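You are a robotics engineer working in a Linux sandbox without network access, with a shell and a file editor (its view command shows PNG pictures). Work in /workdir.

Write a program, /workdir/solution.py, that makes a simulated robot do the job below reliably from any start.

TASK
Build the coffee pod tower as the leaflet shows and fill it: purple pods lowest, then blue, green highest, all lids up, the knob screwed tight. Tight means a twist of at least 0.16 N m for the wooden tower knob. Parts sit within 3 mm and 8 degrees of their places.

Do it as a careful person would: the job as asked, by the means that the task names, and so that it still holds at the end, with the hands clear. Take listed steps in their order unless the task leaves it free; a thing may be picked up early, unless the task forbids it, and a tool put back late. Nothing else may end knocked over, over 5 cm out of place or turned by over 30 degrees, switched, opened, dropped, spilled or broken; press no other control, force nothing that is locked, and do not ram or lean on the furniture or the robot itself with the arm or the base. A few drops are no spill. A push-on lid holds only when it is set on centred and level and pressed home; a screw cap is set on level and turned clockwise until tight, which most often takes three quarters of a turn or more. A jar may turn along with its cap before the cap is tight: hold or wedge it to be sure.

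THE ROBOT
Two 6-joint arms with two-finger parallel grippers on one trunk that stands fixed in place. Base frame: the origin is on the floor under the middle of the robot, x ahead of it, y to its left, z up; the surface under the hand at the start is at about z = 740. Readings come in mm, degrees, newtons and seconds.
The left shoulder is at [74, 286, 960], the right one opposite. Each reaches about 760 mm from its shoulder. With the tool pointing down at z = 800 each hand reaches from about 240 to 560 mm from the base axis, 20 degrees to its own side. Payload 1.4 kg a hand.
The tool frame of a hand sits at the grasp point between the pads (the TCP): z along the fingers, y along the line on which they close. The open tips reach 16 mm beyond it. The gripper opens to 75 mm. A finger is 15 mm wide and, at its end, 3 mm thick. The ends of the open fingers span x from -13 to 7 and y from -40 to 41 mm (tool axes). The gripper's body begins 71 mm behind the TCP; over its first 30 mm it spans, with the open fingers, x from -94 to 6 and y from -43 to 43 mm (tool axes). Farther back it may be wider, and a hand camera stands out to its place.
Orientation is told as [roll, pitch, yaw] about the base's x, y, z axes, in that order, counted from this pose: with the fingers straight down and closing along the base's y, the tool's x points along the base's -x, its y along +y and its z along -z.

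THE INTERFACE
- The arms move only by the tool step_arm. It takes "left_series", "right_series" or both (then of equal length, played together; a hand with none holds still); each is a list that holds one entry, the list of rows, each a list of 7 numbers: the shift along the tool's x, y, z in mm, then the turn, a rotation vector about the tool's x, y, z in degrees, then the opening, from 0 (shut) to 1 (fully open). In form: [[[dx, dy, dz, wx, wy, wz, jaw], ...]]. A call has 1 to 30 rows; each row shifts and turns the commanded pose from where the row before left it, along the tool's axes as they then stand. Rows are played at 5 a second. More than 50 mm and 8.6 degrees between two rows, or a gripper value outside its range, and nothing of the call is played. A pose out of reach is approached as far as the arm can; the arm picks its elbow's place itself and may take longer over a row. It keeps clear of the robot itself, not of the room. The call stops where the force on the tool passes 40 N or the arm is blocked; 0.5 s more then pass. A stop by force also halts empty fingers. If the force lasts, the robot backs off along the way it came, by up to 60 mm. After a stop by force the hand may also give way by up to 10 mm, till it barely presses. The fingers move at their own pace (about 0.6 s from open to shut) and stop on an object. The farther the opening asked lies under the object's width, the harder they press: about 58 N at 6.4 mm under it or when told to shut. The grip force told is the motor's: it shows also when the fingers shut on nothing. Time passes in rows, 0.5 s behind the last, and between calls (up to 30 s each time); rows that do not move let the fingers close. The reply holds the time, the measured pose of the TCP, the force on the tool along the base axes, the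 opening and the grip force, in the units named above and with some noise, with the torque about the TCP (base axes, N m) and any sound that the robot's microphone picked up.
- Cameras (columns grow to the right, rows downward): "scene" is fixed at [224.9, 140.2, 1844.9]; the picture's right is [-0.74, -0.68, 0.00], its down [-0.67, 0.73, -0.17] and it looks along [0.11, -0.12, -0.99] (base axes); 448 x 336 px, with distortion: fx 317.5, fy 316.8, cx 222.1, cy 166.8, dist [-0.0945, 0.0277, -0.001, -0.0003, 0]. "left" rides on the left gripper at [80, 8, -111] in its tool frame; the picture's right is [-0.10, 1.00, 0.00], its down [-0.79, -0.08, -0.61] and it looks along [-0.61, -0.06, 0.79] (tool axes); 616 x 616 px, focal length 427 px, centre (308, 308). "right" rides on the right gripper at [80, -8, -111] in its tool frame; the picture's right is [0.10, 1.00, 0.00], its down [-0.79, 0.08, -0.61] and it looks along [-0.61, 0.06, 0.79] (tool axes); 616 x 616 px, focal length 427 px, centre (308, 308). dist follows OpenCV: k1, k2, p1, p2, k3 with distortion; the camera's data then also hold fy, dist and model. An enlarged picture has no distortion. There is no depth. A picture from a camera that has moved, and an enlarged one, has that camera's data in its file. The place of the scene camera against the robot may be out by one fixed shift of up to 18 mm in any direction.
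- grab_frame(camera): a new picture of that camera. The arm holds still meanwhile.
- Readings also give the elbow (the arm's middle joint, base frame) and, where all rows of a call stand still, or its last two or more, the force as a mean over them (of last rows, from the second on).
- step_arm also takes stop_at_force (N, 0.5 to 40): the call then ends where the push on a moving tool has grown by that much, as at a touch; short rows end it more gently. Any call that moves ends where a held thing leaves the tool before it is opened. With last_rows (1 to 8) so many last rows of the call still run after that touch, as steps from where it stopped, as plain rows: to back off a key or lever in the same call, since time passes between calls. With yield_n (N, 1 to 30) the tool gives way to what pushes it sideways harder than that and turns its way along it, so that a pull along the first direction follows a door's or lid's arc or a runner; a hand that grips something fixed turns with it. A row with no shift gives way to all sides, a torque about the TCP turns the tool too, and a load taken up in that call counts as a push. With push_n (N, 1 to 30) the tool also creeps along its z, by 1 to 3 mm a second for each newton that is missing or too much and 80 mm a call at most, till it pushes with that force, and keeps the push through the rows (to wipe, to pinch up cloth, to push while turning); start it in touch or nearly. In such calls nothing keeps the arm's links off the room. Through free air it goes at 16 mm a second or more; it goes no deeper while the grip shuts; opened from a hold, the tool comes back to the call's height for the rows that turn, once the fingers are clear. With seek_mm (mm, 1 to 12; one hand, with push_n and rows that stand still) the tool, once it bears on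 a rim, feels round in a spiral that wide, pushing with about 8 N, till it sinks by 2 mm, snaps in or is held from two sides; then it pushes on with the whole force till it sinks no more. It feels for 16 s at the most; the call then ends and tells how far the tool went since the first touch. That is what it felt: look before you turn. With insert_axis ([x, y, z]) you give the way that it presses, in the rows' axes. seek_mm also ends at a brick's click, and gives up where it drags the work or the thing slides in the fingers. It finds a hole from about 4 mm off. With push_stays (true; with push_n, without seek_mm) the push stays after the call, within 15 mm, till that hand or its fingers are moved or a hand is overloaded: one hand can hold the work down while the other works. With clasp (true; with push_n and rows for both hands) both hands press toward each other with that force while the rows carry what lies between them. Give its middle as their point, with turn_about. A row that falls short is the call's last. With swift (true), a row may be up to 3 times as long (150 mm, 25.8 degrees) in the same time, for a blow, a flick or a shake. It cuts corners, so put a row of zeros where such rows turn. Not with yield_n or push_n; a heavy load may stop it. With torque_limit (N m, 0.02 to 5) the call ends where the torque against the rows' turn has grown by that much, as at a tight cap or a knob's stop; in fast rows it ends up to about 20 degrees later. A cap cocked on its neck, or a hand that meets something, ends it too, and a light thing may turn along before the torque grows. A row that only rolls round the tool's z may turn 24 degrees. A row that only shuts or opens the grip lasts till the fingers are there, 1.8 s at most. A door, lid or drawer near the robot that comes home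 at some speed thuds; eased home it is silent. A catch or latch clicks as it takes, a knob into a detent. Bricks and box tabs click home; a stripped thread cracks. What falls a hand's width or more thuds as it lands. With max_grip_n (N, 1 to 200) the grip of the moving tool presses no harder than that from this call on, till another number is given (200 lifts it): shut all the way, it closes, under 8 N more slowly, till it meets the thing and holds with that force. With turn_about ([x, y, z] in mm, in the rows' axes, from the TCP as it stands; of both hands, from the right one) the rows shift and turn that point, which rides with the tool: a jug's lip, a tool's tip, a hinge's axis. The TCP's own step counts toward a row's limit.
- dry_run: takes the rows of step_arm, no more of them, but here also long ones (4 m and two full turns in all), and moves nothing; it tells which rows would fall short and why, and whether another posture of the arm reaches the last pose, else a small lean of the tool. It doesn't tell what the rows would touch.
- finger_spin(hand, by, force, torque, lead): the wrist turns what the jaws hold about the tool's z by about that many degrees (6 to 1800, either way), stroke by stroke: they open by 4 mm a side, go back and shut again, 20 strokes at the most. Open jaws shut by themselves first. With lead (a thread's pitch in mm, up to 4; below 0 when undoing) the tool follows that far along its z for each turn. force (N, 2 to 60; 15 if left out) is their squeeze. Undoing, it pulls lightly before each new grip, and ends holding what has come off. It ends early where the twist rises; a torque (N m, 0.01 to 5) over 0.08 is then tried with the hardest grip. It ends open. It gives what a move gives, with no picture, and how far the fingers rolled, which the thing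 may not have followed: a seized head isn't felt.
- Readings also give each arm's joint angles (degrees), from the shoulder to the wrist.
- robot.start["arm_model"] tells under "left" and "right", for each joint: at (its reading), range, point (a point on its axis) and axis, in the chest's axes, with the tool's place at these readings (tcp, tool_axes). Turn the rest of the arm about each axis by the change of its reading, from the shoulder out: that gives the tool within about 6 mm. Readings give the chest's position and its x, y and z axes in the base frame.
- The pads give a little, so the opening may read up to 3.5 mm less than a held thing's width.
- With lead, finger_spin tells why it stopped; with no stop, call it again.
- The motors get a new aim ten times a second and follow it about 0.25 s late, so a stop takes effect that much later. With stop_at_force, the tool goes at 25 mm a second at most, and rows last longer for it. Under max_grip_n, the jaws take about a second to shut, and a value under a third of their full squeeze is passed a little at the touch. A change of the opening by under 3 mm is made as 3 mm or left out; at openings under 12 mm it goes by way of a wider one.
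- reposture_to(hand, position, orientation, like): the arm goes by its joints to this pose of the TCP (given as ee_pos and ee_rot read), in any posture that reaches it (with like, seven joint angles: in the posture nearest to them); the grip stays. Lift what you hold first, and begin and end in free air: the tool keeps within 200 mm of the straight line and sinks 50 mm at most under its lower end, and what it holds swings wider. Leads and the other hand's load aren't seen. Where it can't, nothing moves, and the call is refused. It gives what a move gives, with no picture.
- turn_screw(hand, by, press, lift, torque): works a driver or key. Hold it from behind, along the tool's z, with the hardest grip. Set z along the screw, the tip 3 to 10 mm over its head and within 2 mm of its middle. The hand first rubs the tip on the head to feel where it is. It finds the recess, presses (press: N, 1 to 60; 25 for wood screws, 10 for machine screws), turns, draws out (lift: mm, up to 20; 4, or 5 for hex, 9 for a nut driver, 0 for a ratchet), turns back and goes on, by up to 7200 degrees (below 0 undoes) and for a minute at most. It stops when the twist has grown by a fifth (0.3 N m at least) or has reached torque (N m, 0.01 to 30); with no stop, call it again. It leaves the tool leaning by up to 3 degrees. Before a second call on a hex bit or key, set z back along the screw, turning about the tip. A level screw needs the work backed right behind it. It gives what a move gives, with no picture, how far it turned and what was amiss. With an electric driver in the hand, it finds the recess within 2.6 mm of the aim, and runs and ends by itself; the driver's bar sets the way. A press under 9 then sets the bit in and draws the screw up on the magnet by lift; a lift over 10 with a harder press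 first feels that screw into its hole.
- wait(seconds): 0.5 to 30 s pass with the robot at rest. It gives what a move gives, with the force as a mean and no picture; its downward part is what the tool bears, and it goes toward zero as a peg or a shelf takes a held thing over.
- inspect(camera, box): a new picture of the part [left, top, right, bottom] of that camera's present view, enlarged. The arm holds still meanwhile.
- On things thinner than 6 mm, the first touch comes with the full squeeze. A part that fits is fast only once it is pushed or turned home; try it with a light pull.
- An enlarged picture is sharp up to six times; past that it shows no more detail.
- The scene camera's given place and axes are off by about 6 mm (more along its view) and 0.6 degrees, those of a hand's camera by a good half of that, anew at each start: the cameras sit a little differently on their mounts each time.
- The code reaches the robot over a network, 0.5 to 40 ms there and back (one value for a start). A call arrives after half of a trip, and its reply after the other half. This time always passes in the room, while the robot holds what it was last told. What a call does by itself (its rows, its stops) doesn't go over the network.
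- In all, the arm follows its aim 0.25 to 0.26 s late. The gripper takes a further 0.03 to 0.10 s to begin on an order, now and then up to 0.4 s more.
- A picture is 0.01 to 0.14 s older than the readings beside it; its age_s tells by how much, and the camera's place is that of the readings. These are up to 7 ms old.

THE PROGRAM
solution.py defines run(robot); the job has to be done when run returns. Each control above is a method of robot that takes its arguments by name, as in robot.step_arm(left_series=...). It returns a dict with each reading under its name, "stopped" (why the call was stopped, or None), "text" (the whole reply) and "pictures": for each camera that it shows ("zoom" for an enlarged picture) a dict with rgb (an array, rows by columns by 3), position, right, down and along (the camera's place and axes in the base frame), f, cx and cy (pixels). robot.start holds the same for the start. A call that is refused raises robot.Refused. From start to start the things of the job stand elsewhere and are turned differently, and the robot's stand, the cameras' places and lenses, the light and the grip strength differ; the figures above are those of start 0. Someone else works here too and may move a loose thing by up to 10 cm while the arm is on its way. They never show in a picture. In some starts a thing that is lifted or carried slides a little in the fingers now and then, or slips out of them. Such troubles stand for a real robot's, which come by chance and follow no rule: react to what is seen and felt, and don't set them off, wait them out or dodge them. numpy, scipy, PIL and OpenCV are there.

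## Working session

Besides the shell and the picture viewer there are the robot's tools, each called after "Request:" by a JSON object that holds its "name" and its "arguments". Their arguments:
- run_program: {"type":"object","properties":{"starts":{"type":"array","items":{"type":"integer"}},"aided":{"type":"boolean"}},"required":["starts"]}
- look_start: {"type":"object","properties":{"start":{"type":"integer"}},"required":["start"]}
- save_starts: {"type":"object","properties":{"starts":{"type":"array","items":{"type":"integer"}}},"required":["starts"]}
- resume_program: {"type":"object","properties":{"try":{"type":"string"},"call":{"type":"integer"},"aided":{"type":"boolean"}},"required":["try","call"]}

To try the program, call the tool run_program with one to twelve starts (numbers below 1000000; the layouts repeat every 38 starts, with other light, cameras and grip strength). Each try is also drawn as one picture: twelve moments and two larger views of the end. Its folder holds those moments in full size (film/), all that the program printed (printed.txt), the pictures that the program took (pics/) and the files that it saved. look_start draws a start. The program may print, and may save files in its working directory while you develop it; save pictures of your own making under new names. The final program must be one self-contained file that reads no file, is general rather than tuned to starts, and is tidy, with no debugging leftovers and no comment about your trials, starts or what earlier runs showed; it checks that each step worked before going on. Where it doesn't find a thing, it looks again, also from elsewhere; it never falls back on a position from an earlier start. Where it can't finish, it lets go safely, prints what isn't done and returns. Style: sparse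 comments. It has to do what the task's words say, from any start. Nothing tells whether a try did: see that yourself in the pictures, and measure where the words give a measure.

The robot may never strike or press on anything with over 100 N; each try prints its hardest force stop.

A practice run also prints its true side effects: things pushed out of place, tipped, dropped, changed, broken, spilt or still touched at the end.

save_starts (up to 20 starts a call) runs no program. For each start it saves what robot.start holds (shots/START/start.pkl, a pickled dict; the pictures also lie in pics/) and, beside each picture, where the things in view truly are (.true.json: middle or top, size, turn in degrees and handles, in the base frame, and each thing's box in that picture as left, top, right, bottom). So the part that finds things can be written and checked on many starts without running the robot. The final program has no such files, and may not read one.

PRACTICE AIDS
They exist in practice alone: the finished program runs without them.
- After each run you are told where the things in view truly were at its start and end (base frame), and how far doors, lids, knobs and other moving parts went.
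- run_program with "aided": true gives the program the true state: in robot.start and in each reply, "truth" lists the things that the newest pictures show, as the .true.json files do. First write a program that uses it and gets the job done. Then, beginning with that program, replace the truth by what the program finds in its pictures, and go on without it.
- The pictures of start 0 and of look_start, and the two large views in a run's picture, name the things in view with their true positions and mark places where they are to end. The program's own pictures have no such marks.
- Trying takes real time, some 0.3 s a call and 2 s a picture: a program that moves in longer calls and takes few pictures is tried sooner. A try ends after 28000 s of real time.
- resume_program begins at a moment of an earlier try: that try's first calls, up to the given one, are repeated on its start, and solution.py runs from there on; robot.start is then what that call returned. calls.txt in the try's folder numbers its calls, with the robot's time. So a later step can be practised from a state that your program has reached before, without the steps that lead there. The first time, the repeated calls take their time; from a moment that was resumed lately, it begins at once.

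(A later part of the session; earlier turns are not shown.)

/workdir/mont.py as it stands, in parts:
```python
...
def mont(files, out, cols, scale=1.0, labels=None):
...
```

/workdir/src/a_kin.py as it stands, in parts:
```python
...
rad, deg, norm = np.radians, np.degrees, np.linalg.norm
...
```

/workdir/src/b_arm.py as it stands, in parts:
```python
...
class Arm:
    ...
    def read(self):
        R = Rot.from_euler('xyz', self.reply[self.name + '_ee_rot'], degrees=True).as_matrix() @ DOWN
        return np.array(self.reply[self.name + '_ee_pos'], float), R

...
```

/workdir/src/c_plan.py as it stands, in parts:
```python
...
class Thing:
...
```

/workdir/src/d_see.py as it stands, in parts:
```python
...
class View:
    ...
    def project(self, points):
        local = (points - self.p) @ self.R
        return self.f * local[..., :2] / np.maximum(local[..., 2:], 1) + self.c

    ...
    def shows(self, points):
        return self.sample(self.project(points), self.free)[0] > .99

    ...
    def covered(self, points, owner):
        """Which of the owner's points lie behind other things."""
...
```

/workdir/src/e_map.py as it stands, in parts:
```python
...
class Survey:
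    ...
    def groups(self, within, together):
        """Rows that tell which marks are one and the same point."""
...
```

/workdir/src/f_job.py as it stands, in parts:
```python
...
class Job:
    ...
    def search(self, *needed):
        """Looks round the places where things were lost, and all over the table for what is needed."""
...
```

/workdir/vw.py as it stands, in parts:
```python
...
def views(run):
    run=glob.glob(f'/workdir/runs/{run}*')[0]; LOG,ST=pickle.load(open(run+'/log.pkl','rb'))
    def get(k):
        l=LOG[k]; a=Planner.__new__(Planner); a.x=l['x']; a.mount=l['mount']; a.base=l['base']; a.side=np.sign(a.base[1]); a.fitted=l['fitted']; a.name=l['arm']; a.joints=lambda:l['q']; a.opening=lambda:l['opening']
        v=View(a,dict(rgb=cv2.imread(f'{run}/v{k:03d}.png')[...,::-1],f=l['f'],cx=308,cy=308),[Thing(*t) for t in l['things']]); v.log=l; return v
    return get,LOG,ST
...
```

View /workdir/view/m.png

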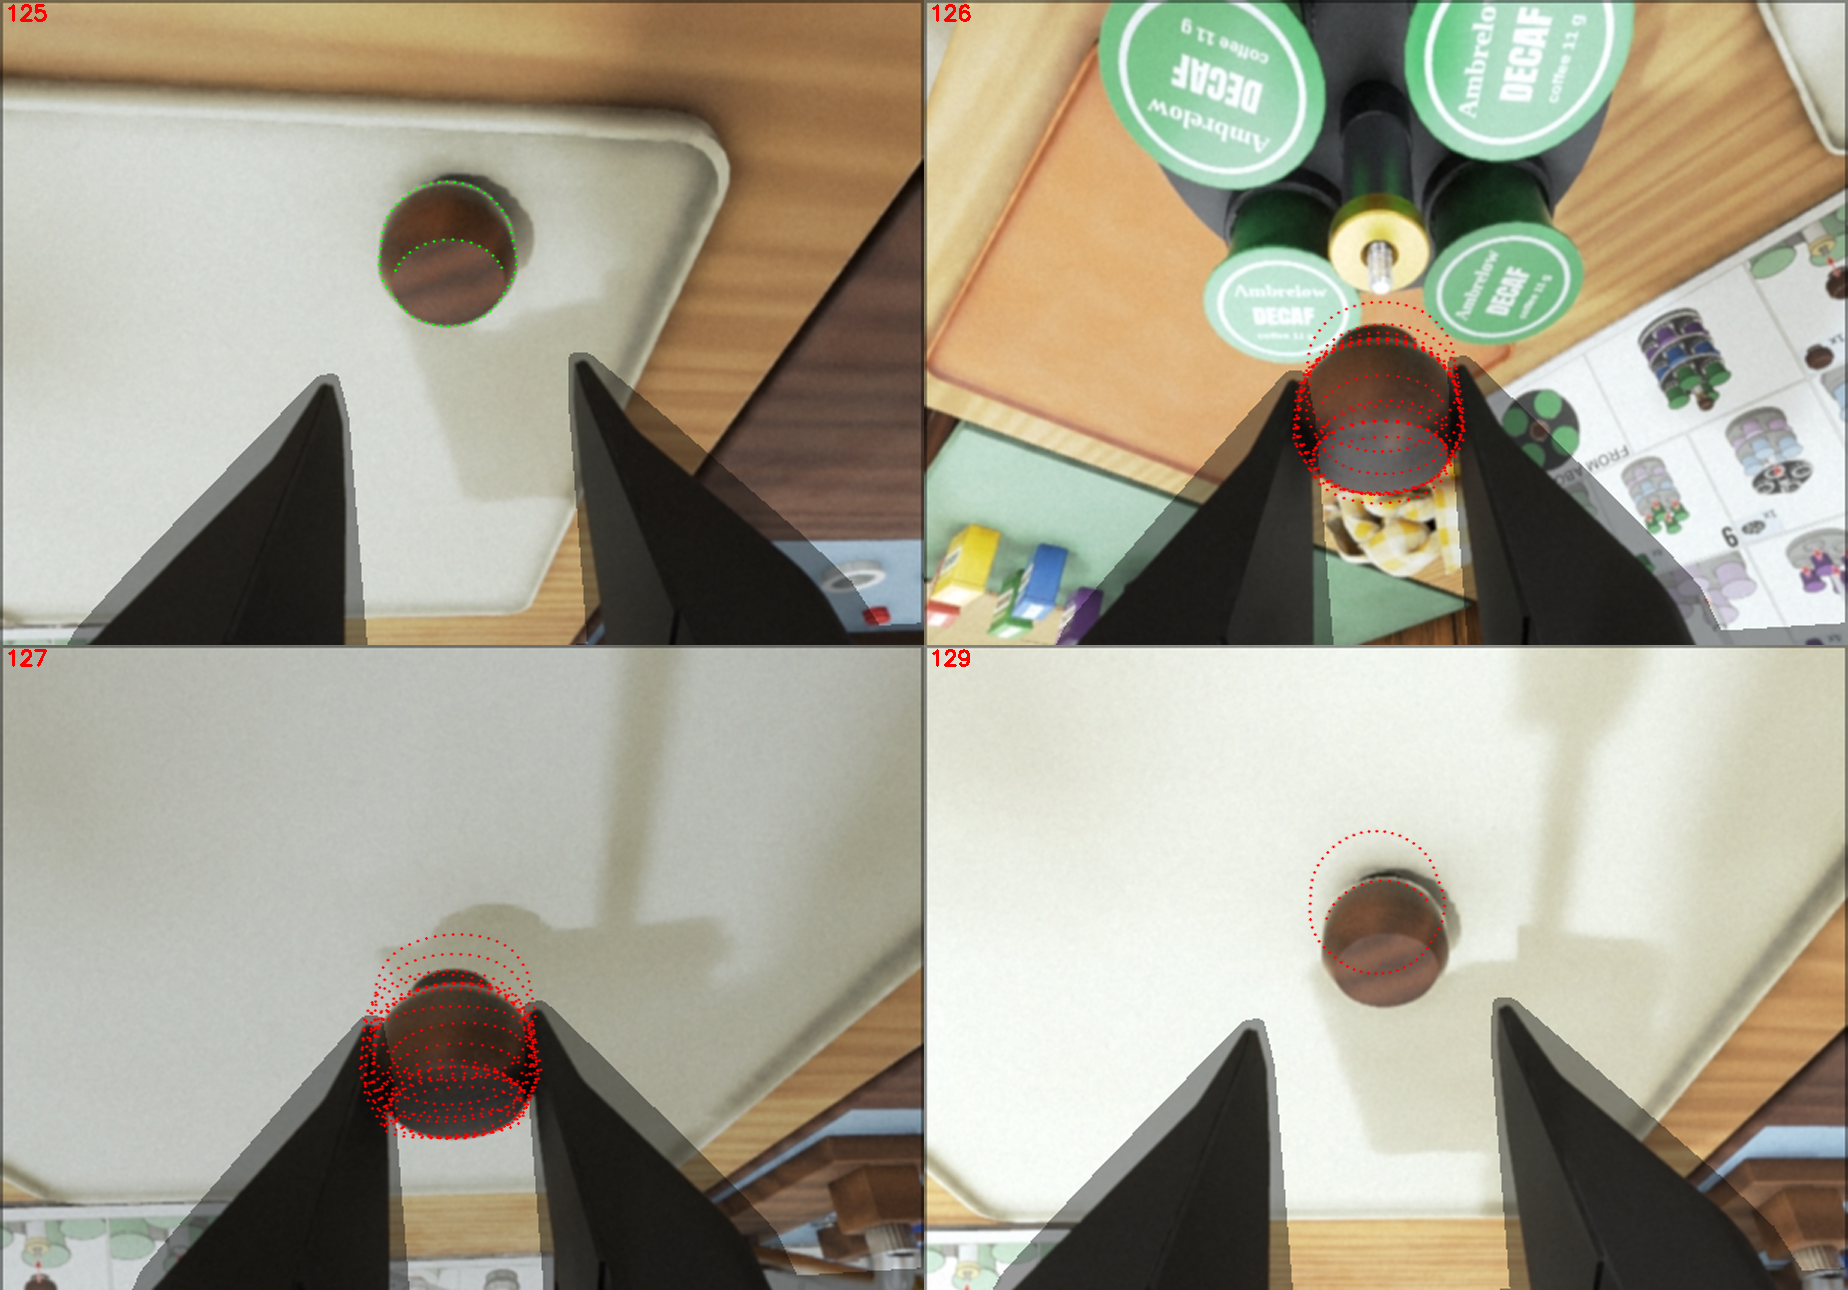

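```bash
cd /workdir; for r in 027_start1 028_start6; do cat runs/$r/printed.txt; n=$(grep -n "left the tool" runs/$r/spy.txt | head -1 | cut -d: -f1); sed -n "$((n-14)),$((n+4))p" runs/$r/spy.txt | cut -c1-420; done; ls runs/028_start6 | head -20; ls runs/028_start6/film
```

```text
[state 6 tower 12 call 799 view 24] Trying again: stopped in row 4 (right hand): the held thing left the tool; the commanded pose is now the measured one
[state 7 tower 12 call 863 view 30] Trying again: the sleeve sits wrongly
[state 8 tower 12 call 911 view 35] Trying again: the sleeve sits wrongly
[state 9 tower 12 call 967 view 42] Trying again: the sleeve is not in its place
[state 10 tower 12 call 1054 view 51] Trying again: the sleeve sits wrongly
[state 11 tower 12 call 1105 view 56] Trying again: the sleeve sits wrongly
[state 12 tower 12 call 1157 view 61] Trying again: the sleeve sits wrongly
[state 13 tower 12 call 1208 view 66] the sleeve sits wrongly
^^^^^^^^^^^^^^^^^^^^
  File "solution.py", line 1770, in g
    try: r = f(self, *a, **k)
             ~^^^^^^^^^^^^^^^
  File "solution.py", line 1509, in confirm
    raise Trouble(f'the {target} sits wrongly')
<run_path>.Trouble: the sleeve sits wrongly

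During handling of the above exception, another exception occurred:

Traceback (most recent call last):
  File "solution.py", line 1814, in run
    try: _run(spy)
         ~~~~^^^^^
  File "solution.py", line 1728, in run
    job.work()
    ~~~~~~~~^^
  File "solution.py", line 1832, in resume
    def resume(self): self.build()
                      ~~~~~~~~~~^^
  File "solution.py", line 1708, in build
    self.step()
    ~~~~~~~~~^^
  File "solution.py", line 1802, in step
    if len(TROUBLES) > CAP: print(e); raise RuntimeError('debug cap')
                                      ^^^^^^^^^^^^^^^^^^^^^^^^^^^^^^^
RuntimeError: debug cap

calls 1208 views 66 time 1396.7 cpu 46 tower 12
## view 23 [-13.1 294.9 830.3  13.1 -30. ]
##    follow <sleeve [ 348.4 -368.6  740.2] lean 0.1 yaw -0.3> moved [-1.1 -1.8 -2.7] seen 1.00 share 0.84
789 step_arm r rows 1 [ 2.4 -1.8  1.8  0.   0.  -0. ] jaw 0.48  t 976.6 F [0.5, 0.4, 1.7] T -0.04 open 36.3 0.0 p [ 346.4 -369.2  828.4] 
## > sink ([ 345.9 -368.7  777.6], R)
790 step_arm r rows 3 [10.4  0.7 16.8  0.  -0.  -0. ] jaw 0.48  t 977.7 F [0.5, 0.3, 2.2] T 0.01 open 36.3 0.0 p [ 345.9 -368.9  808.3] 
791 step_arm r rows 2 [ 6.3  0.4 10.4  0.1 -0.   0. ] jaw 0.48  t 978.6 F [0.5, 0.5, 2.3] T 0.05 open 36.3 0.0 p [ 345.9 -368.5  796.3] 
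792 step_arm r rows 1 [3.8 0.1 6.4 0.  0.  0. ] jaw 0.48  t 979.4 F [-0.3, 0.8, 2.9] T 0.05 open 36.3 0.0 p [ 345.6 -367.8  787.9] 
793 step_arm r rows 1 [ 2.  -0.3  3.6  0.1 -0.   0.1] jaw 0.48  t 980.1 F [-0.6, -0.3, 0.0] T -0.01 open 36.3 0.1 p [ 345.8 -368.8  784.2] 
794 step_arm r rows 1 [ 1.3  0.1  2.3  0.1 -0.   0. ] jaw 0.48  t 980.9 F [-1.2, 0.0, 1.3] T 0.02 open 36.3 0.1 p [ 346.2 -367.9  781.8] 
795 step_arm r rows 1 [ 1.4 -0.3  2.   0.  -0.   0.1] jaw 0.48  t 981.6 F [0.2, 0.1, 0.6] T 0.01 open 36.3 0.1 p [ 345.2 -369.   778.9] 
796 step_arm r rows 1 [ 1.   0.3  2.3  0.   0.1 -0.1] jaw 0.48  t 982.3 F [-0.2, 0.2, 0.3] T 0.02 open 36.3 0.0 p [ 345.5 -368.3  776.5] 
## < sink -1.04
797 step_arm r rows 2 [0. 0. 0. 0. 0. 0.] jaw 0.00 {'max_grip_n': 15} t 984.6 F [-0.8, 0.1, -0.2] T -0.02 open 19.2 15.7 p [ 345.2 -369.2  775.9] 
798 step_arm r rows 2 [0. 0. 0. 0. 0. 0.] jaw 0.00 {'max_grip_n': 15} t 985.5 F [-1.4, 0.7, 0.3] T -0.02 open 19.2 16.3 p [ 345.2 -369.2  775.9] 
799 step_arm r rows 4 [-26.2  -1.5 -43.9  -0.    0.1   0. ] jaw 0.00  t 987.1 F [2.8, 0.5, -0.7] T 0.0 open 10.5 0.1 p [ 342.3 -369.4  824.9] ['stopped in row 4 (right hand): the held thing left the tool; the commanded pose is now the measured one']
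## ! take Trouble('stopped in row 4 (right hand): the held thing left the tool; the commanded pose is now the measured one')
## ! add Trouble('stopped in row 4 (right hand): the held thing left the tool; the commanded pose is now the measured one')
## STATE 7 tower 12 call 799 t 987.1 cpu 16
## > add (sleeve)
[state 9 tower 6 call 501 view 65] Trying again: stopped in row 8 (left hand): the held thing left the tool; the commanded pose is now the measured one
[state 16 tower 11 call 848 view 94] Trying again: the blue pod sits wrongly
[state 25 tower 18 call 1275 view 150] Trying again: no sleeve is to be found
[state 26 tower 18 call 1365 view 178] Trying again: no sleeve is to be found
[state 27 tower 18 call 1453 view 206] Trying again: no sleeve is to be found
[state 28 tower 18 call 1541 view 234] Trying again: no sleeve is to be found
[state 29 tower 18 call 1630 view 262] Trying again: no sleeve is to be found
[state 30 tower 18 call 1718 view 290] Trying again: no sleeve is to be found
[state 31 tower 18 call 1806 view 318] no sleeve is to be found
d(PARTS[len(self.tower)])
    ~~~~~~~~^^^^^^^^^^^^^^^^^^^^^^^^
  File "solution.py", line 1774, in g
    try: r = f(self, *a, **k)
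             ~^^^^^^^^^^^^^^^
  File "solution.py", line 1619, in add
    raise Trouble(f'no {name} is to be found')
<run_path>.Trouble: no sleeve is to be found

During handling of the above exception, another exception occurred:

Traceback (most recent call last):
  File "solution.py", line 1818, in run
    try: _run(spy)
         ~~~~^^^^^
  File "solution.py", line 1732, in run
    job.work()
    ~~~~~~~~^^
  File "solution.py", line 1726, in work
    self.build()
    ~~~~~~~~~~^^
  File "solution.py", line 1712, in build
    self.step()
    ~~~~~~~~~^^
  File "solution.py", line 1806, in step
    if len(TROUBLES) > CAP: print(e); raise RuntimeError('debug cap')
                                      ^^^^^^^^^^^^^^^^^^^^^^^^^^^^^^^
RuntimeError: debug cap

calls 1806 views 318 time 2308.4 cpu 252 tower 18
491 step_arm l rows 3 [12.8 -1.7 15.2 -0.2 -0.1 -0.2] jaw 0.48  t 633.3 F [-2.9, 1.5, 1.0] T -0.01 open 36.0 0.1 p [583.7  28.  810.4] 
492 step_arm l rows 2 [ 9.2 -0.7  9.7 -0.1  0.  -0. ] jaw 0.48  t 634.3 F [-4.8, 1.9, 1.7] T -0.1 open 36.0 0.1 p [582.7  27.8 796.8] 
493 step_arm l rows 1 [ 5.3 -0.2  5.9 -0.1 -0.  -0. ] jaw 0.48  t 635.0 F [-1.0, 1.2, 0.3] T 0.0 open 36.0 0.0 p [582.9  28.  788.2] 
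494 step_arm l rows 1 [ 3.  -0.2  3.3 -0.1 -0.1 -0. ] jaw 0.48  t 635.7 F [0.9, 0.0, -0.1] T -0.04 open 36.0 0.1 p [583.1  28.  784. ] 
495 step_arm l rows 1 [ 2.  -0.2  2.   0.   0.1  0.1] jaw 0.48  t 636.4 F [1.4, 0.1, 0.9] T -0.04 open 36.0 0.0 p [583.2  28.1 781.8] 
496 step_arm l rows 1 [ 1.8 -0.2  1.8  0.   0.1  0.1] jaw 0.48  t 637.1 F [0.0, 0.4, 0.1] T -0.03 open 36.0 0.0 p [583.   27.9 778.9] 
497 step_arm l rows 1 [ 1.8 -0.1  1.8  0.   0.1  0.1] jaw 0.48  t 638.0 F [-3.3, 3.0, 0.8] T -0.01 open 36.0 0.1 p [581.9  28.6 774.7] 
## < sink -2.19
498 step_arm l rows 2 [0. 0. 0. 0. 0. 0.] jaw 0.00 {'max_grip_n': 15} t 640.1 F [-1.2, 1.0, 0.0] T -0.02 open 19.2 15.9 p [582.   28.2 774.2] 
499 step_arm l rows 2 [0. 0. 0. 0. 0. 0.] jaw 0.00 {'max_grip_n': 15} t 641.0 F [-0.4, 1.8, 1.5] T 0.0 open 19.2 15.4 p [582.   28.2 774.3] 
500 step_arm l rows 4 [-35.4   2.1 -40.1   0.    0.    0. ] jaw 0.00  t 642.4 F [-4.3, 2.8, -1.1] T 0.03 open 19.2 15.7 p [578.8  30.4 816.2] 
## > put (left, (<sleeve [375.5 207.  778. ] lean 0.0 yaw 73.9>), True)
## > exact (left, [ 371.8  208.7 1018.2  -20.   -39.6], <sleeve [375.5 207.  778. ] lean 0.0 yaw 73.9>, True)
## > sight (left, [ 371.8  208.7 1018.2  -20.   -39.6], <sleeve [375.5 207.  778. ] lean 0.0 yaw 73.9>)
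501 step_arm l rows 17 [  90.1  142.8 -322.5   -6.8    1.6   -6.8] jaw 0.00  t 644.9 F [-1.4, 0.5, -0.5] T -0.02 open 0.0 41.4 p [418.7 113.8 922.7] ['stopped in row 8 (left hand): the held thing left the tool; the commanded pose is now the measured one']
## ! sight Trouble('stopped in row 8 (left hand): the held thing left the tool; the commanded pose is now the measured one')
## ! exact Trouble('stopped in row 8 (left hand): the held thing left the tool; the commanded pose is now the measured one')
## ! put Trouble('stopped in row 8 (left hand): the held thing left the tool; the commanded pose is now the measured one')
## ! add Trouble('stopped in row 8 (left hand): the held thing left the tool; the commanded pose is now the measured one')
calls.txt
film
film.png
log.pkl
pics
printed.txt
solution.py
spy.txt
v000.png
v001.png
v002.png
v003.png
v004.png
v005.png
v006.png
v007.png
v008.png
v009.png
v010.png
v011.png
00_0s.png
01_56s.png
02_146s.png
03_252s.png
04_384s.png
05_592s.png
06_811s.png
07_1057s.png
08_1300s.png
09_1602s.png
10_1973s.png
11_2308s.png
```

```bash
cd /workdir; cat > t18.py <<'E'
import re,glob,sys
for d in sorted(glob.glob('runs/02[4-8]_*')):
    try: L=open(d+'/spy.txt').read().split('\n')
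    except: continue
    out=[]; 
    for i,l in enumerate(L):
        if l.startswith('## > gauge'):
            F=[]
            for m in L[i+1:i+15]:
                if m.startswith('##    follow'): F.append(m)
                else: break
            if not F: continue
            P=[re.search(r'<(.*?) \[(.*?)\] lean (\S+) yaw.*moved \[(.*?)\] seen (\S+) share (\S+)',f).groups() for f in F]
            name=P[0][0].split()[-1]
            mv=[float(x) for x in P[0][3].split()]
            if len(F)>1 or max(map(abs,mv))>2.5 or float(P[0][2])>3:
                b=max(P,key=lambda p:float(p[5]))
                p0=[float(x)-m for x,m in zip(P[0][1].split(),mv)]
                out.append(f"{name}@{i} n{len(F)} d{[round(float(x)-y,1) for x,y in zip(b[1].split(),p0)]} lean {b[2]} sh {b[5]}")
    print(d); [print('   ',o) for o in out]
E
python t18.py
```

```text
runs/024_start1
runs/026_start1
    pod@34 n10 d[-0.9, 0.5, -8.2] lean 1.5 sh 0.33
    pod@231 n10 d[0.6, -9.8, -5.1] lean 8.7 sh 0.31
runs/027_start1
    tier@147 n12 d[0.6, -0.4, -0.6] lean 0.4 sh 0.66
    sleeve@666 n1 d[3.1, 2.5, -1.4] lean 0.5 sh 0.74
    sleeve@674 n3 d[1.0, -0.2, -0.8] lean 6.0 sh 0.68
    sleeve@752 n3 d[-0.0, -0.9, -0.3] lean 6.1 sh 0.67
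    sleeve@762 n1 d[3.3, 2.8, -1.2] lean 0.9 sh 0.67
    sleeve@772 n3 d[0.8, -0.1, -0.7] lean 5.3 sh 0.68
    sleeve@1268 n1 d[-1.5, 0.9, 3.5] lean 1.8 sh 0.75
    sleeve@1277 n1 d[-1.0, 0.2, 2.6] lean 1.0 sh 0.84
    sleeve@1285 n1 d[-1.5, 0.9, 3.3] lean 0.8 sh 0.77
runs/028_start2
    tier@384 n1 d[2.5, -3.1, -1.0] lean 0.5 sh 0.72
    tier@393 n1 d[2.6, -3.2, -1.1] lean 0.7 sh 0.67
    tier@401 n1 d[2.5, -3.0, -1.1] lean 0.7 sh 0.71
    tier@934 n12 d[0.9, -2.1, -0.3] lean 0.5 sh 0.65
    sleeve@1909 n1 d[-2.1, 0.5, 3.1] lean 1.9 sh 0.84
    sleeve@1926 n1 d[-1.5, 0.4, 2.6] lean 1.2 sh 0.71
runs/028_start3
    tier@360 n1 d[0.1, -2.6, -0.2] lean 0.5 sh 0.67
    tier@377 n2 d[0.1, -2.2, -0.3] lean 0.5 sh 0.66
    pod@608 n10 d[3.5, -3.3, -4.0] lean 7.4 sh 0.44
    pod@723 n10 d[-0.1, 0.0, -6.7] lean 8.4 sh 0.37
    sleeve@1954 n3 d[2.3, 1.1, -0.8] lean 5.1 sh 0.73
runs/028_start4
    tier@347 n12 d[-1.1, -0.1, -0.2] lean 0.6 sh 0.65
    pod@530 n10 d[0.7, -2.0, -4.9] lean 5.8 sh 0.44
runs/028_start5
    tier@379 n5 d[-0.8, -0.2, -3.2] lean 3.3 sh 0.67
    tier@392 n12 d[-0.8, -0.1, -3.1] lean 3.2 sh 0.66
    tier@411 n12 d[-0.8, -0.3, -3.2] lean 2.9 sh 0.66
    tier@965 n12 d[-0.5, -0.8, -0.7] lean 0.3 sh 0.65
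    tier@1446 n12 d[-0.5, -0.1, -3.4] lean 3.9 sh 0.62
    tier@1465 n12 d[-0.7, 0.1, -3.3] lean 4.4 sh 0.62
    pod@1643 n2 d[0.1, 0.7, -3.8] lean 1.6 sh 0.91
    knob@2106 n10 d[-5.9, 4.5, 2.2] lean 8.6 sh 0.47
    knob@2238 n10 d[-2.9, -1.2, 1.2] lean 2.9 sh 0.41
    knob@2322 n10 d[-4.5, 2.8, 1.3] lean 8.1 sh 0.43
    knob@2451 n10 d[-1.8, 0.2, 0.8] lean 1.5 sh 0.46
    knob@2530 n10 d[-5.4, 3.9, 2.8] lean 11.2 sh 0.35
runs/028_start6
    pod@524 n10 d[0.2, -1.7, -1.6] lean 5.5 sh 0.49
runs/028_start7
    tier@1044 n12 d[0.1, -0.3, 0.4] lean 0.4 sh 0.64
```

```bash
cd /workdir; export OMP_NUM_THREADS=1; cat > t19.py <<'E'
from vw import *
get,LOG,ST=views('028_start6')
ims=[];ks=[]
for k in range(65,200):
    l=LOG[k]
    T=[t for t in l['truth'] if 'sleeve' in t['name']]
    if k<69: print(k,[t for t in T])
    v=get(k); p=np.array([438,75,758.])
    if v.shows(p[None]+[[0,0,0],[30,0,0],[-30,0,0],[0,30,0],[0,-30,0]]).all() and len(ims)<20 and not v.covered(p[None],Thing('sleeve',p))[0]:
        u=v.project(p); s=v.f/norm(v.p-p); 
        im=cv2.getRectSubPix(np.uint8(v.image[...,::-1]),(int(130*s),int(130*s)),tuple(map(float,u))); ims.append(cv2.resize(im,(360,360),interpolation=cv2.INTER_CUBIC)); ks.append(k)
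mont(ims,'/workdir/view/m.png',5,1,labels=ks)
E
python t19.py
```

```text
65 [{'name': 'chrome sleeve', 'centre': [424.0, 81.0, 759.0], 'size': [20.0, 20.0, 40.0], 'yaw': -21.0, 'tilt': 106, 'foot_top_z': [744.0, 775.0]}, {'name': 'chrome sleeve', 'centre': [514.0, -183.0, 764.0], 'size': [20.0, 20.0, 40.0], 'yaw': -28.0, 'tilt': 0, 'foot_top_z': [744.0, 784.0]}]
66 [{'name': 'chrome sleeve', 'centre': [424.0, 81.0, 759.0], 'size': [20.0, 20.0, 40.0], 'yaw': -21.0, 'tilt': 106, 'foot_top_z': [744.0, 775.0]}, {'name': 'chrome sleeve', 'centre': [514.0, -183.0, 764.0], 'size': [20.0, 20.0, 40.0], 'yaw': -28.0, 'tilt': 0, 'foot_top_z': [744.0, 784.0]}]
67 [{'name': 'chrome sleeve', 'centre': [424.0, 81.0, 759.0], 'size': [20.0, 20.0, 40.0], 'yaw': -21.0, 'tilt': 106, 'foot_top_z': [744.0, 775.0]}, {'name': 'chrome sleeve', 'centre': [514.0, -183.0, 764.0], 'size': [20.0, 20.0, 40.0], 'yaw': -28.0, 'tilt': 0, 'foot_top_z': [744.0, 784.0]}]
68 [{'name': 'chrome sleeve', 'centre': [424.0, 81.0, 759.0], 'size': [20.0, 20.0, 40.0], 'yaw': -21.0, 'tilt': 106, 'foot_top_z': [744.0, 775.0]}, {'name': 'chrome sleeve', 'centre': [514.0, -183.0, 764.0], 'size': [20.0, 20.0, 40.0], 'yaw': -28.0, 'tilt': 0, 'foot_top_z': [744.0, 784.0]}]
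```

View /workdir/view/m.png

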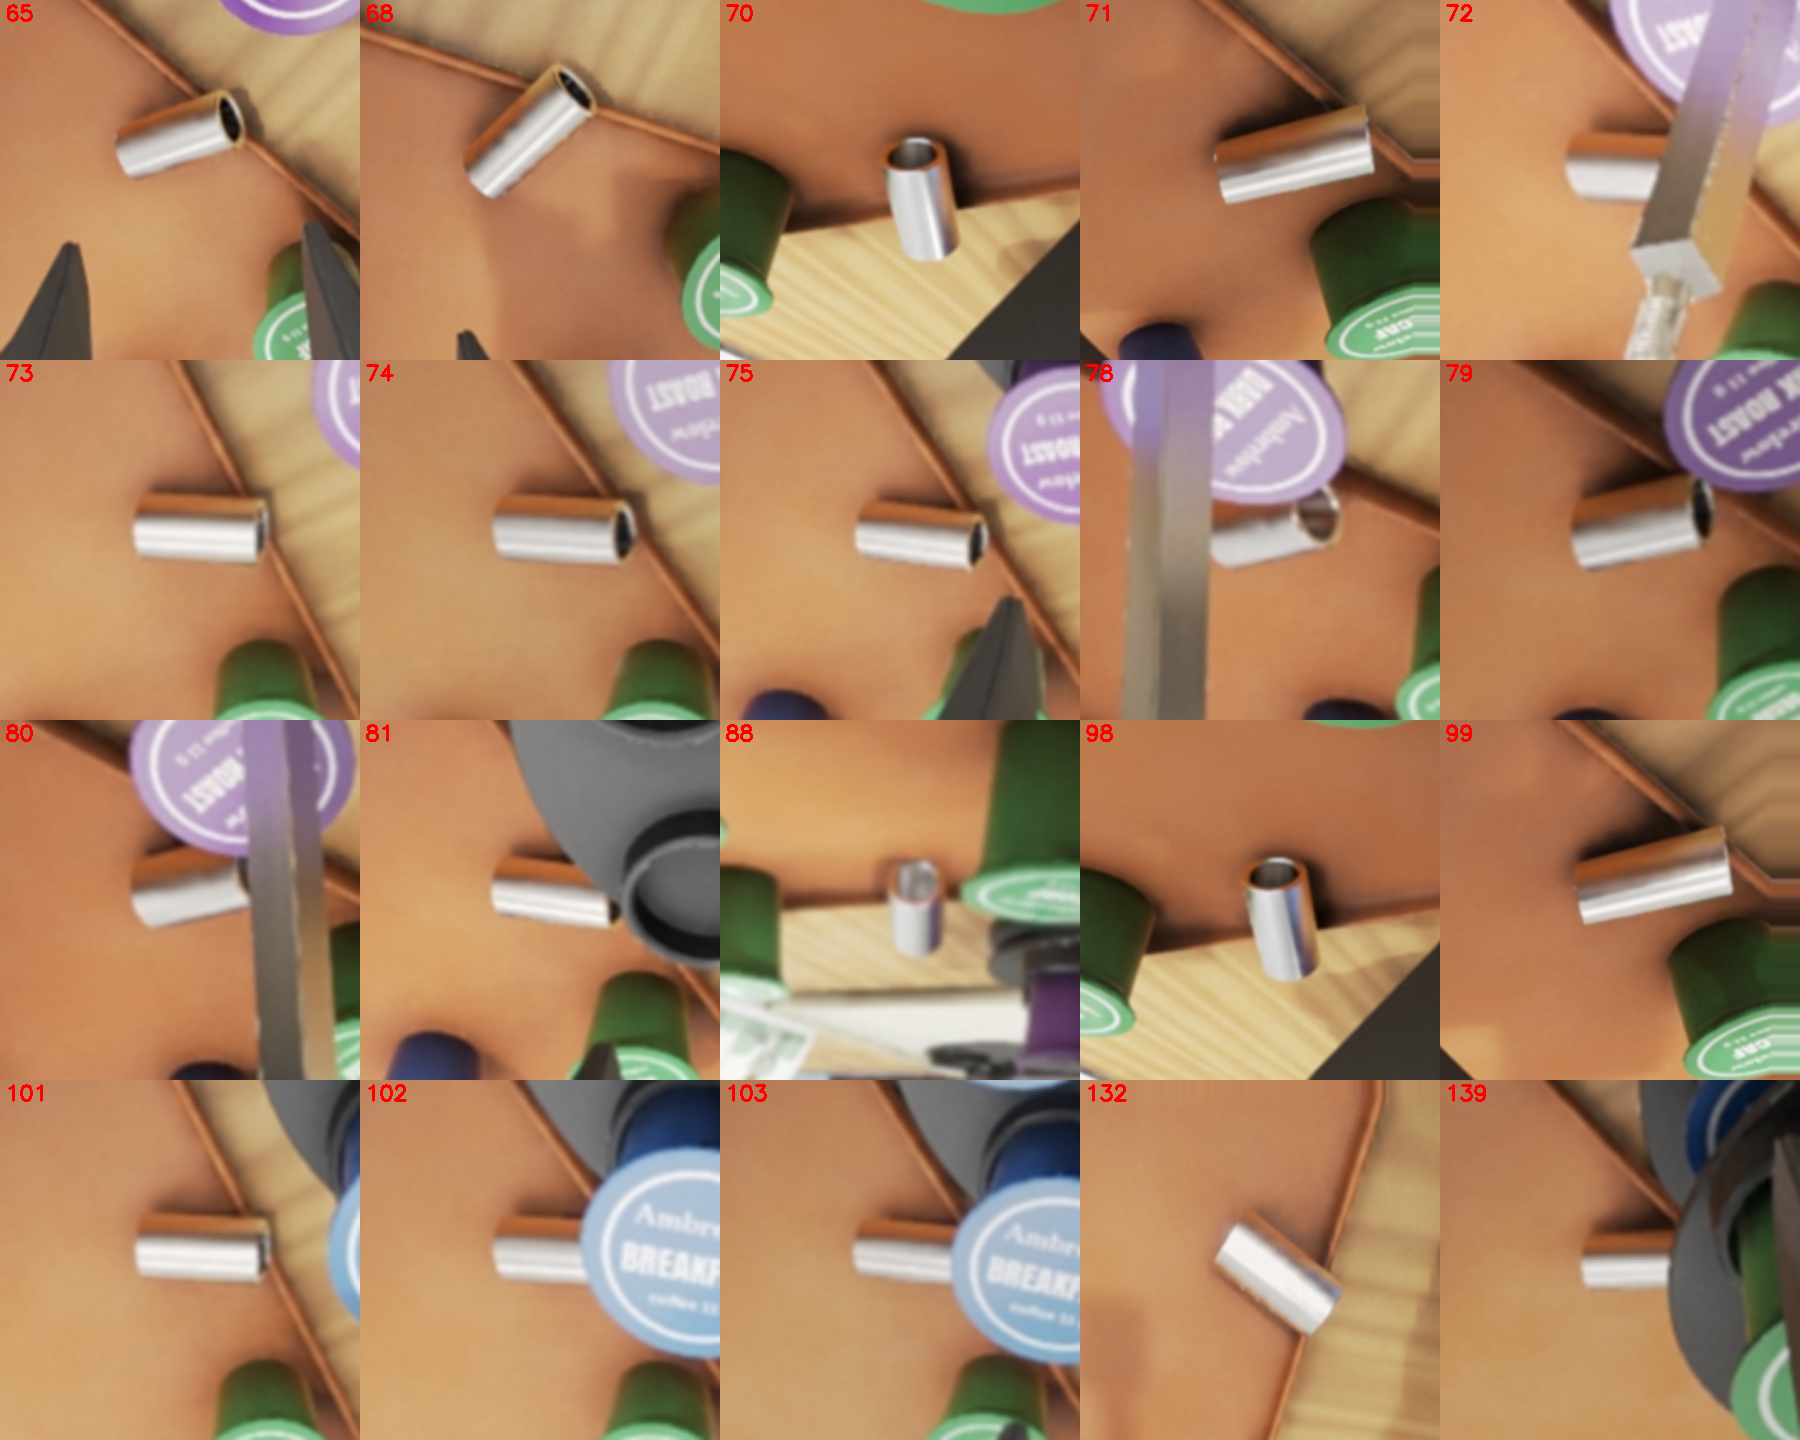

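```bash
cd /workdir; tail -42 runs/028_start5/spy.txt | cut -c1-330; ls view/*.pkl; cat t16.py
```

```text
1801 step_arm l rows 1 [ 0.3  1.  -0.1 -0.   0.1  0. ] jaw 0.67  t 2057.5 F [-0.9, 0.8, -0.8] T 0.0 open 49.7 0.1 p [383.5  43.4 983.3] 
1802 step_arm l rows 1 [ 0.3  0.6 -0.1 -0.  -0.   0. ] jaw 0.67  t 2058.2 F [1.3, -1.2, 0.0] T 0.02 open 49.7 0.0 p [383.4  43.4 983.2] 
1803 step_arm l rows 1 [ 0.2  0.6 -0.  -0.   0.   0. ] jaw 0.67  t 2058.9 F [2.3, -1.8, 0.0] T 0.03 open 49.7 0.1 p [382.4  44.6 983.2] 
1804 step_arm l rows 1 [0. 0. 0. 0. 0. 0.] jaw 0.67  t 2059.6 F [1.5, -1.0, -0.1] T 0.0 open 49.7 0.0 p [382.3  44.6 983.1] 
1805 grab_frame l rows 0  jaw 0.00 {'camera': 'left'}
## view 157 [-38.4 411.7 974.8  59.7 -10. ]
##    follow <knob [380.2  46.  951.8] lean 0.5 yaw 50.4> moved [-0.3  2.3  0.1] seen 1.00 share 0.73
## > sink ([381.5  44.  970.9], R)
1806 step_arm l rows 1 [ 2.8 -0.1  4.4  0.1 -0.1 -0. ] jaw 0.67  t 2060.6 F [1.9, -1.7, 0.9] T -0.01 open 49.7 0.1 p [379.7  45.7 978.6] 
1807 step_arm l rows 1 [-0.  -1.1  3.1  0.2 -0.1 -0.1] jaw 0.67  t 2061.3 F [-0.1, -0.2, 1.3] T -0.03 open 49.7 0.0 p [381.1  44.8 976.9] 
1808 step_arm l rows 1 [ 0.4 -0.4  2.4  0.  -0.1  0.1] jaw 0.67  t 2062.0 F [0.9, -1.6, 0.6] T -0.04 open 49.7 0.0 p [380.5  44.4 973.6] 
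1809 step_arm l rows 1 [ 0.1 -0.4  2.5  0.   0.   0. ] jaw 0.67  t 2062.7 F [-1.9, 2.0, -0.7] T -0.02 open 49.7 0.1 p [381.1  43.2 971.1] 
## < sink 0.20
1810 step_arm l rows 1 [-0.3  0.4  0.  -0.   0.   0. ] jaw 0.67  t 2063.4 F [0.3, -0.7, 0.7] T -0.02 open 49.7 0.1 p [381.4  43.7 971.4] 
1811 step_arm l rows 2 [0. 0. 0. 0. 0. 0.] jaw 0.00 {'max_grip_n': 200} t 2065.1 F [-0.8, 1.1, 0.4] T -0.03 open 33.9 53.7 p [380.9  45.5 970.8] 
1812 step_arm l rows 2 [0. 0. 0. 0. 0. 0.] jaw 0.00 {'max_grip_n': 200} t 2066.0 F [-1.0, 0.1, 0.4] T 0.01 open 33.9 53.6 p [380.9  45.5 970.8] 
1813 step_arm l rows 30 [ -9.4  -2.2  -7.2  20.9  -1.8 118.1] jaw 0.00 {'torque_limit': 0.25} t 2067.3 F [-0.8, 1.4, -0.2] T -0.14 open 33.9 53.7 p [383.6  45.2 970.4] ['stopped in row 3 (left hand): the torque grew by the amount asked; the commanded pose is now the measured one']
1814 step_arm l rows 2 [0. 0. 0. 0. 0. 0.] jaw 0.67  t 2068.4 F [1.5, -0.6, 0.8] T -0.03 open 49.7 0.0 p [383.4  44.8 970.5] 
1815 step_arm l rows 2 [ 1.7 -0.6 -5.  -0.7 -0.  -6.8] jaw 0.67  t 2069.3 F [1.1, -0.9, 1.1] T -0.02 open 49.7 0.0 p [382.4  42.7 972.4] 
1816 step_arm l rows 1 [ 0.3  0.9 -0.1  0.  -0.1  0.2] jaw 0.67  t 2070.0 F [1.1, -1.3, 0.0] T -0.02 open 49.7 0.0 p [381.4  43.6 973.7] 
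1817 step_arm l rows 1 [0. 0. 0. 0. 0. 0.] jaw 0.67  t 2070.7 F [1.0, -1.6, 0.0] T -0.02 open 49.7 0.0 p [381.4  43.5 973.6] 
1818 grab_frame l rows 0  jaw 0.00 {'camera': 'left'}
## view 158 [-38.5 410.9 975.   59.9 -10. ]
##    follow <knob [382.   44.5 951.7] lean 0.6 yaw 50.4> moved [ 1.5  0.8 -0. ] seen 1.00 share 0.79
## > sink ([381.5  44.  970.9], R)
1819 step_arm l rows 1 [ 0.4  0.2  2.4 -0.  -0.1  0.2] jaw 0.67  t 2071.8 F [1.4, -0.8, 1.1] T 0.02 open 49.7 0.1 p [380.7  44.5 971.4] 
## < sink 0.47
1820 step_arm l rows 1 [-0.3 -0.4  0.   0.1 -0.1  0. ] jaw 0.67  t 2072.5 F [1.8, -0.8, 1.0] T -0.01 open 49.7 0.1 p [380.7  44.5 971.4] 
1821 step_arm l rows 1 [-0.3 -0.4  0.   0.1 -0.1  0. ] jaw 0.67  t 2073.2 F [-0.1, 0.0, -0.6] T 0.02 open 49.7 0.1 p [380.8  44.6 971.3] 
1822 step_arm l rows 1 [-0.2 -0.4  0.   0.1 -0.1  0. ] jaw 0.67  t 2073.9 F [5.5, -4.6, 2.4] T 0.03 open 49.7 0.1 p [381.8  43.1 971.6] 
1823 step_arm l rows 1 [ 0.   0.6 -0.  -0.2  0.1  0. ] jaw 0.67  t 2074.6 F [0.9, -0.7, -0.2] T -0.03 open 49.7 0.2 p [381.8  44.2 970.4] 
1824 step_arm l rows 2 [0. 0. 0. 0. 0. 0.] jaw 0.00 {'max_grip_n': 200} t 2076.2 F [-0.7, 0.7, -0.1] T 0.11 open 33.6 53.5 p [381.6  44.  972. ] 
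1825 step_arm l rows 2 [0. 0. 0. 0. 0. 0.] jaw 0.00 {'max_grip_n': 200} t 2077.2 F [-0.4, 1.8, -0.3] T 0.13 open 33.6 53.7 p [381.7  44.  972. ] 
1826 step_arm l rows 30 [ -5.2  -2.4   2.8  20.9  -1.3 118.1] jaw 0.00 {'torque_limit': 0.25} t 2078.6 F [-3.3, 2.1, 0.0] T -0.06 open 33.6 53.5 p [381.3  44.5 971.9] ['stopped in row 3 (left hand): the torque grew by the amount asked; the commanded pose is now the measured one']
1827 step_arm l rows 2 [0. 0. 0. 0. 0. 0.] jaw 0.67  t 2079.7 F [-1.4, -0.1, -0.4] T 0.03 open 49.7 0.1 p [381.2  44.4 972. ] 
1828 step_arm l rows 2 [-0.4 -0.4 -3.  -1.4  0.5 -6.3] jaw 0.67  t 2080.7 F [-4.4, 3.5, -1.7] T 0.04 open 49.7 0.1 p [381.4  44.1 975.7] 
1829 step_arm l rows 1 [0. 0. 0. 0. 0. 0.] jaw 0.67  t 2081.4 F [-1.1, 0.8, -1.9] T 0.0 open 49.7 0.1 p [381.1  43.5 975.8] 
1830 grab_frame l rows 0  jaw 0.00 {'camera': 'left'}
## view 159 [-38.5 410.9 975.   59.9 -10. ]
##    follow <knob [382.3  45.1 951.5] lean 0.6 yaw 50.4> moved [ 1.8  1.5 -0.3] seen 1.00 share 0.82
1831 step_arm l rows 2 [ -6.    0.4 -29.7   0.   -0.   -0. ] jaw 0.67  t 2082.6 F [-3.8, 3.4, -3.3] T 0.0 open 49.7 0.0 p [ 379.8   42.9 1005.1] 
1832 step_arm l rows 24 [-18.8 570.5  32.6  -8.8  11.9 -42.3] jaw 0.67  t 2089.6 F [0.7, 0.6, -0.1] T -0.01 open 49.7 0.2 p [ 150.1  485.3 1009.3] 
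view/cal.pkl
view/ground1.pkl
view/ground2.pkl
view/ground3.pkl
view/ground4.pkl
view/ground5.pkl
view/ground6.pkl
view/marks.pkl
from vw import *
J=job('028_start4',7); J.loose=[]
for a in J.arms: a.shunned=[]; a.x=Arm.PRIOR.copy()
Planner.rear=800
def held(kind,tilt):
    t=Thing(kind,[400,0,744]); g=GRASP[kind]; return t.seen_from(*pose(stances(t.point(g.height),g.point,0.,tilt)))
def worst(site):
    out=[]
    for lev in (0,2):
        w=[]
        for ang in range(0,360,20):
            R=turn(2,rad(ang-45)); foot=Thing('foot',site,R); J.tower=[foot]
            for k in range(lev+1):
                tier=Thing('tier',site+(16+62*k)*UP,R); J.tower.append(tier); S=seats(tier,DISC)
                J.tower+=[Thing('pod',p) for p in (S if k<lev else S[1:])]
            tg=[Thing('pod',S[0])]
            w.append(min(J.landing(a,held('pod',t),tg)[0] for a in J.arms for t in GRASP['pod'].tilts))
        out.append(max(w))
    return out
for y in (40,120,200,250):
    print(y,[ (x,[round(float(c),1) for c in worst(np.array([x,y,740.]))]) for x in (310,330,350,380,410,440,470)],flush=True)
```

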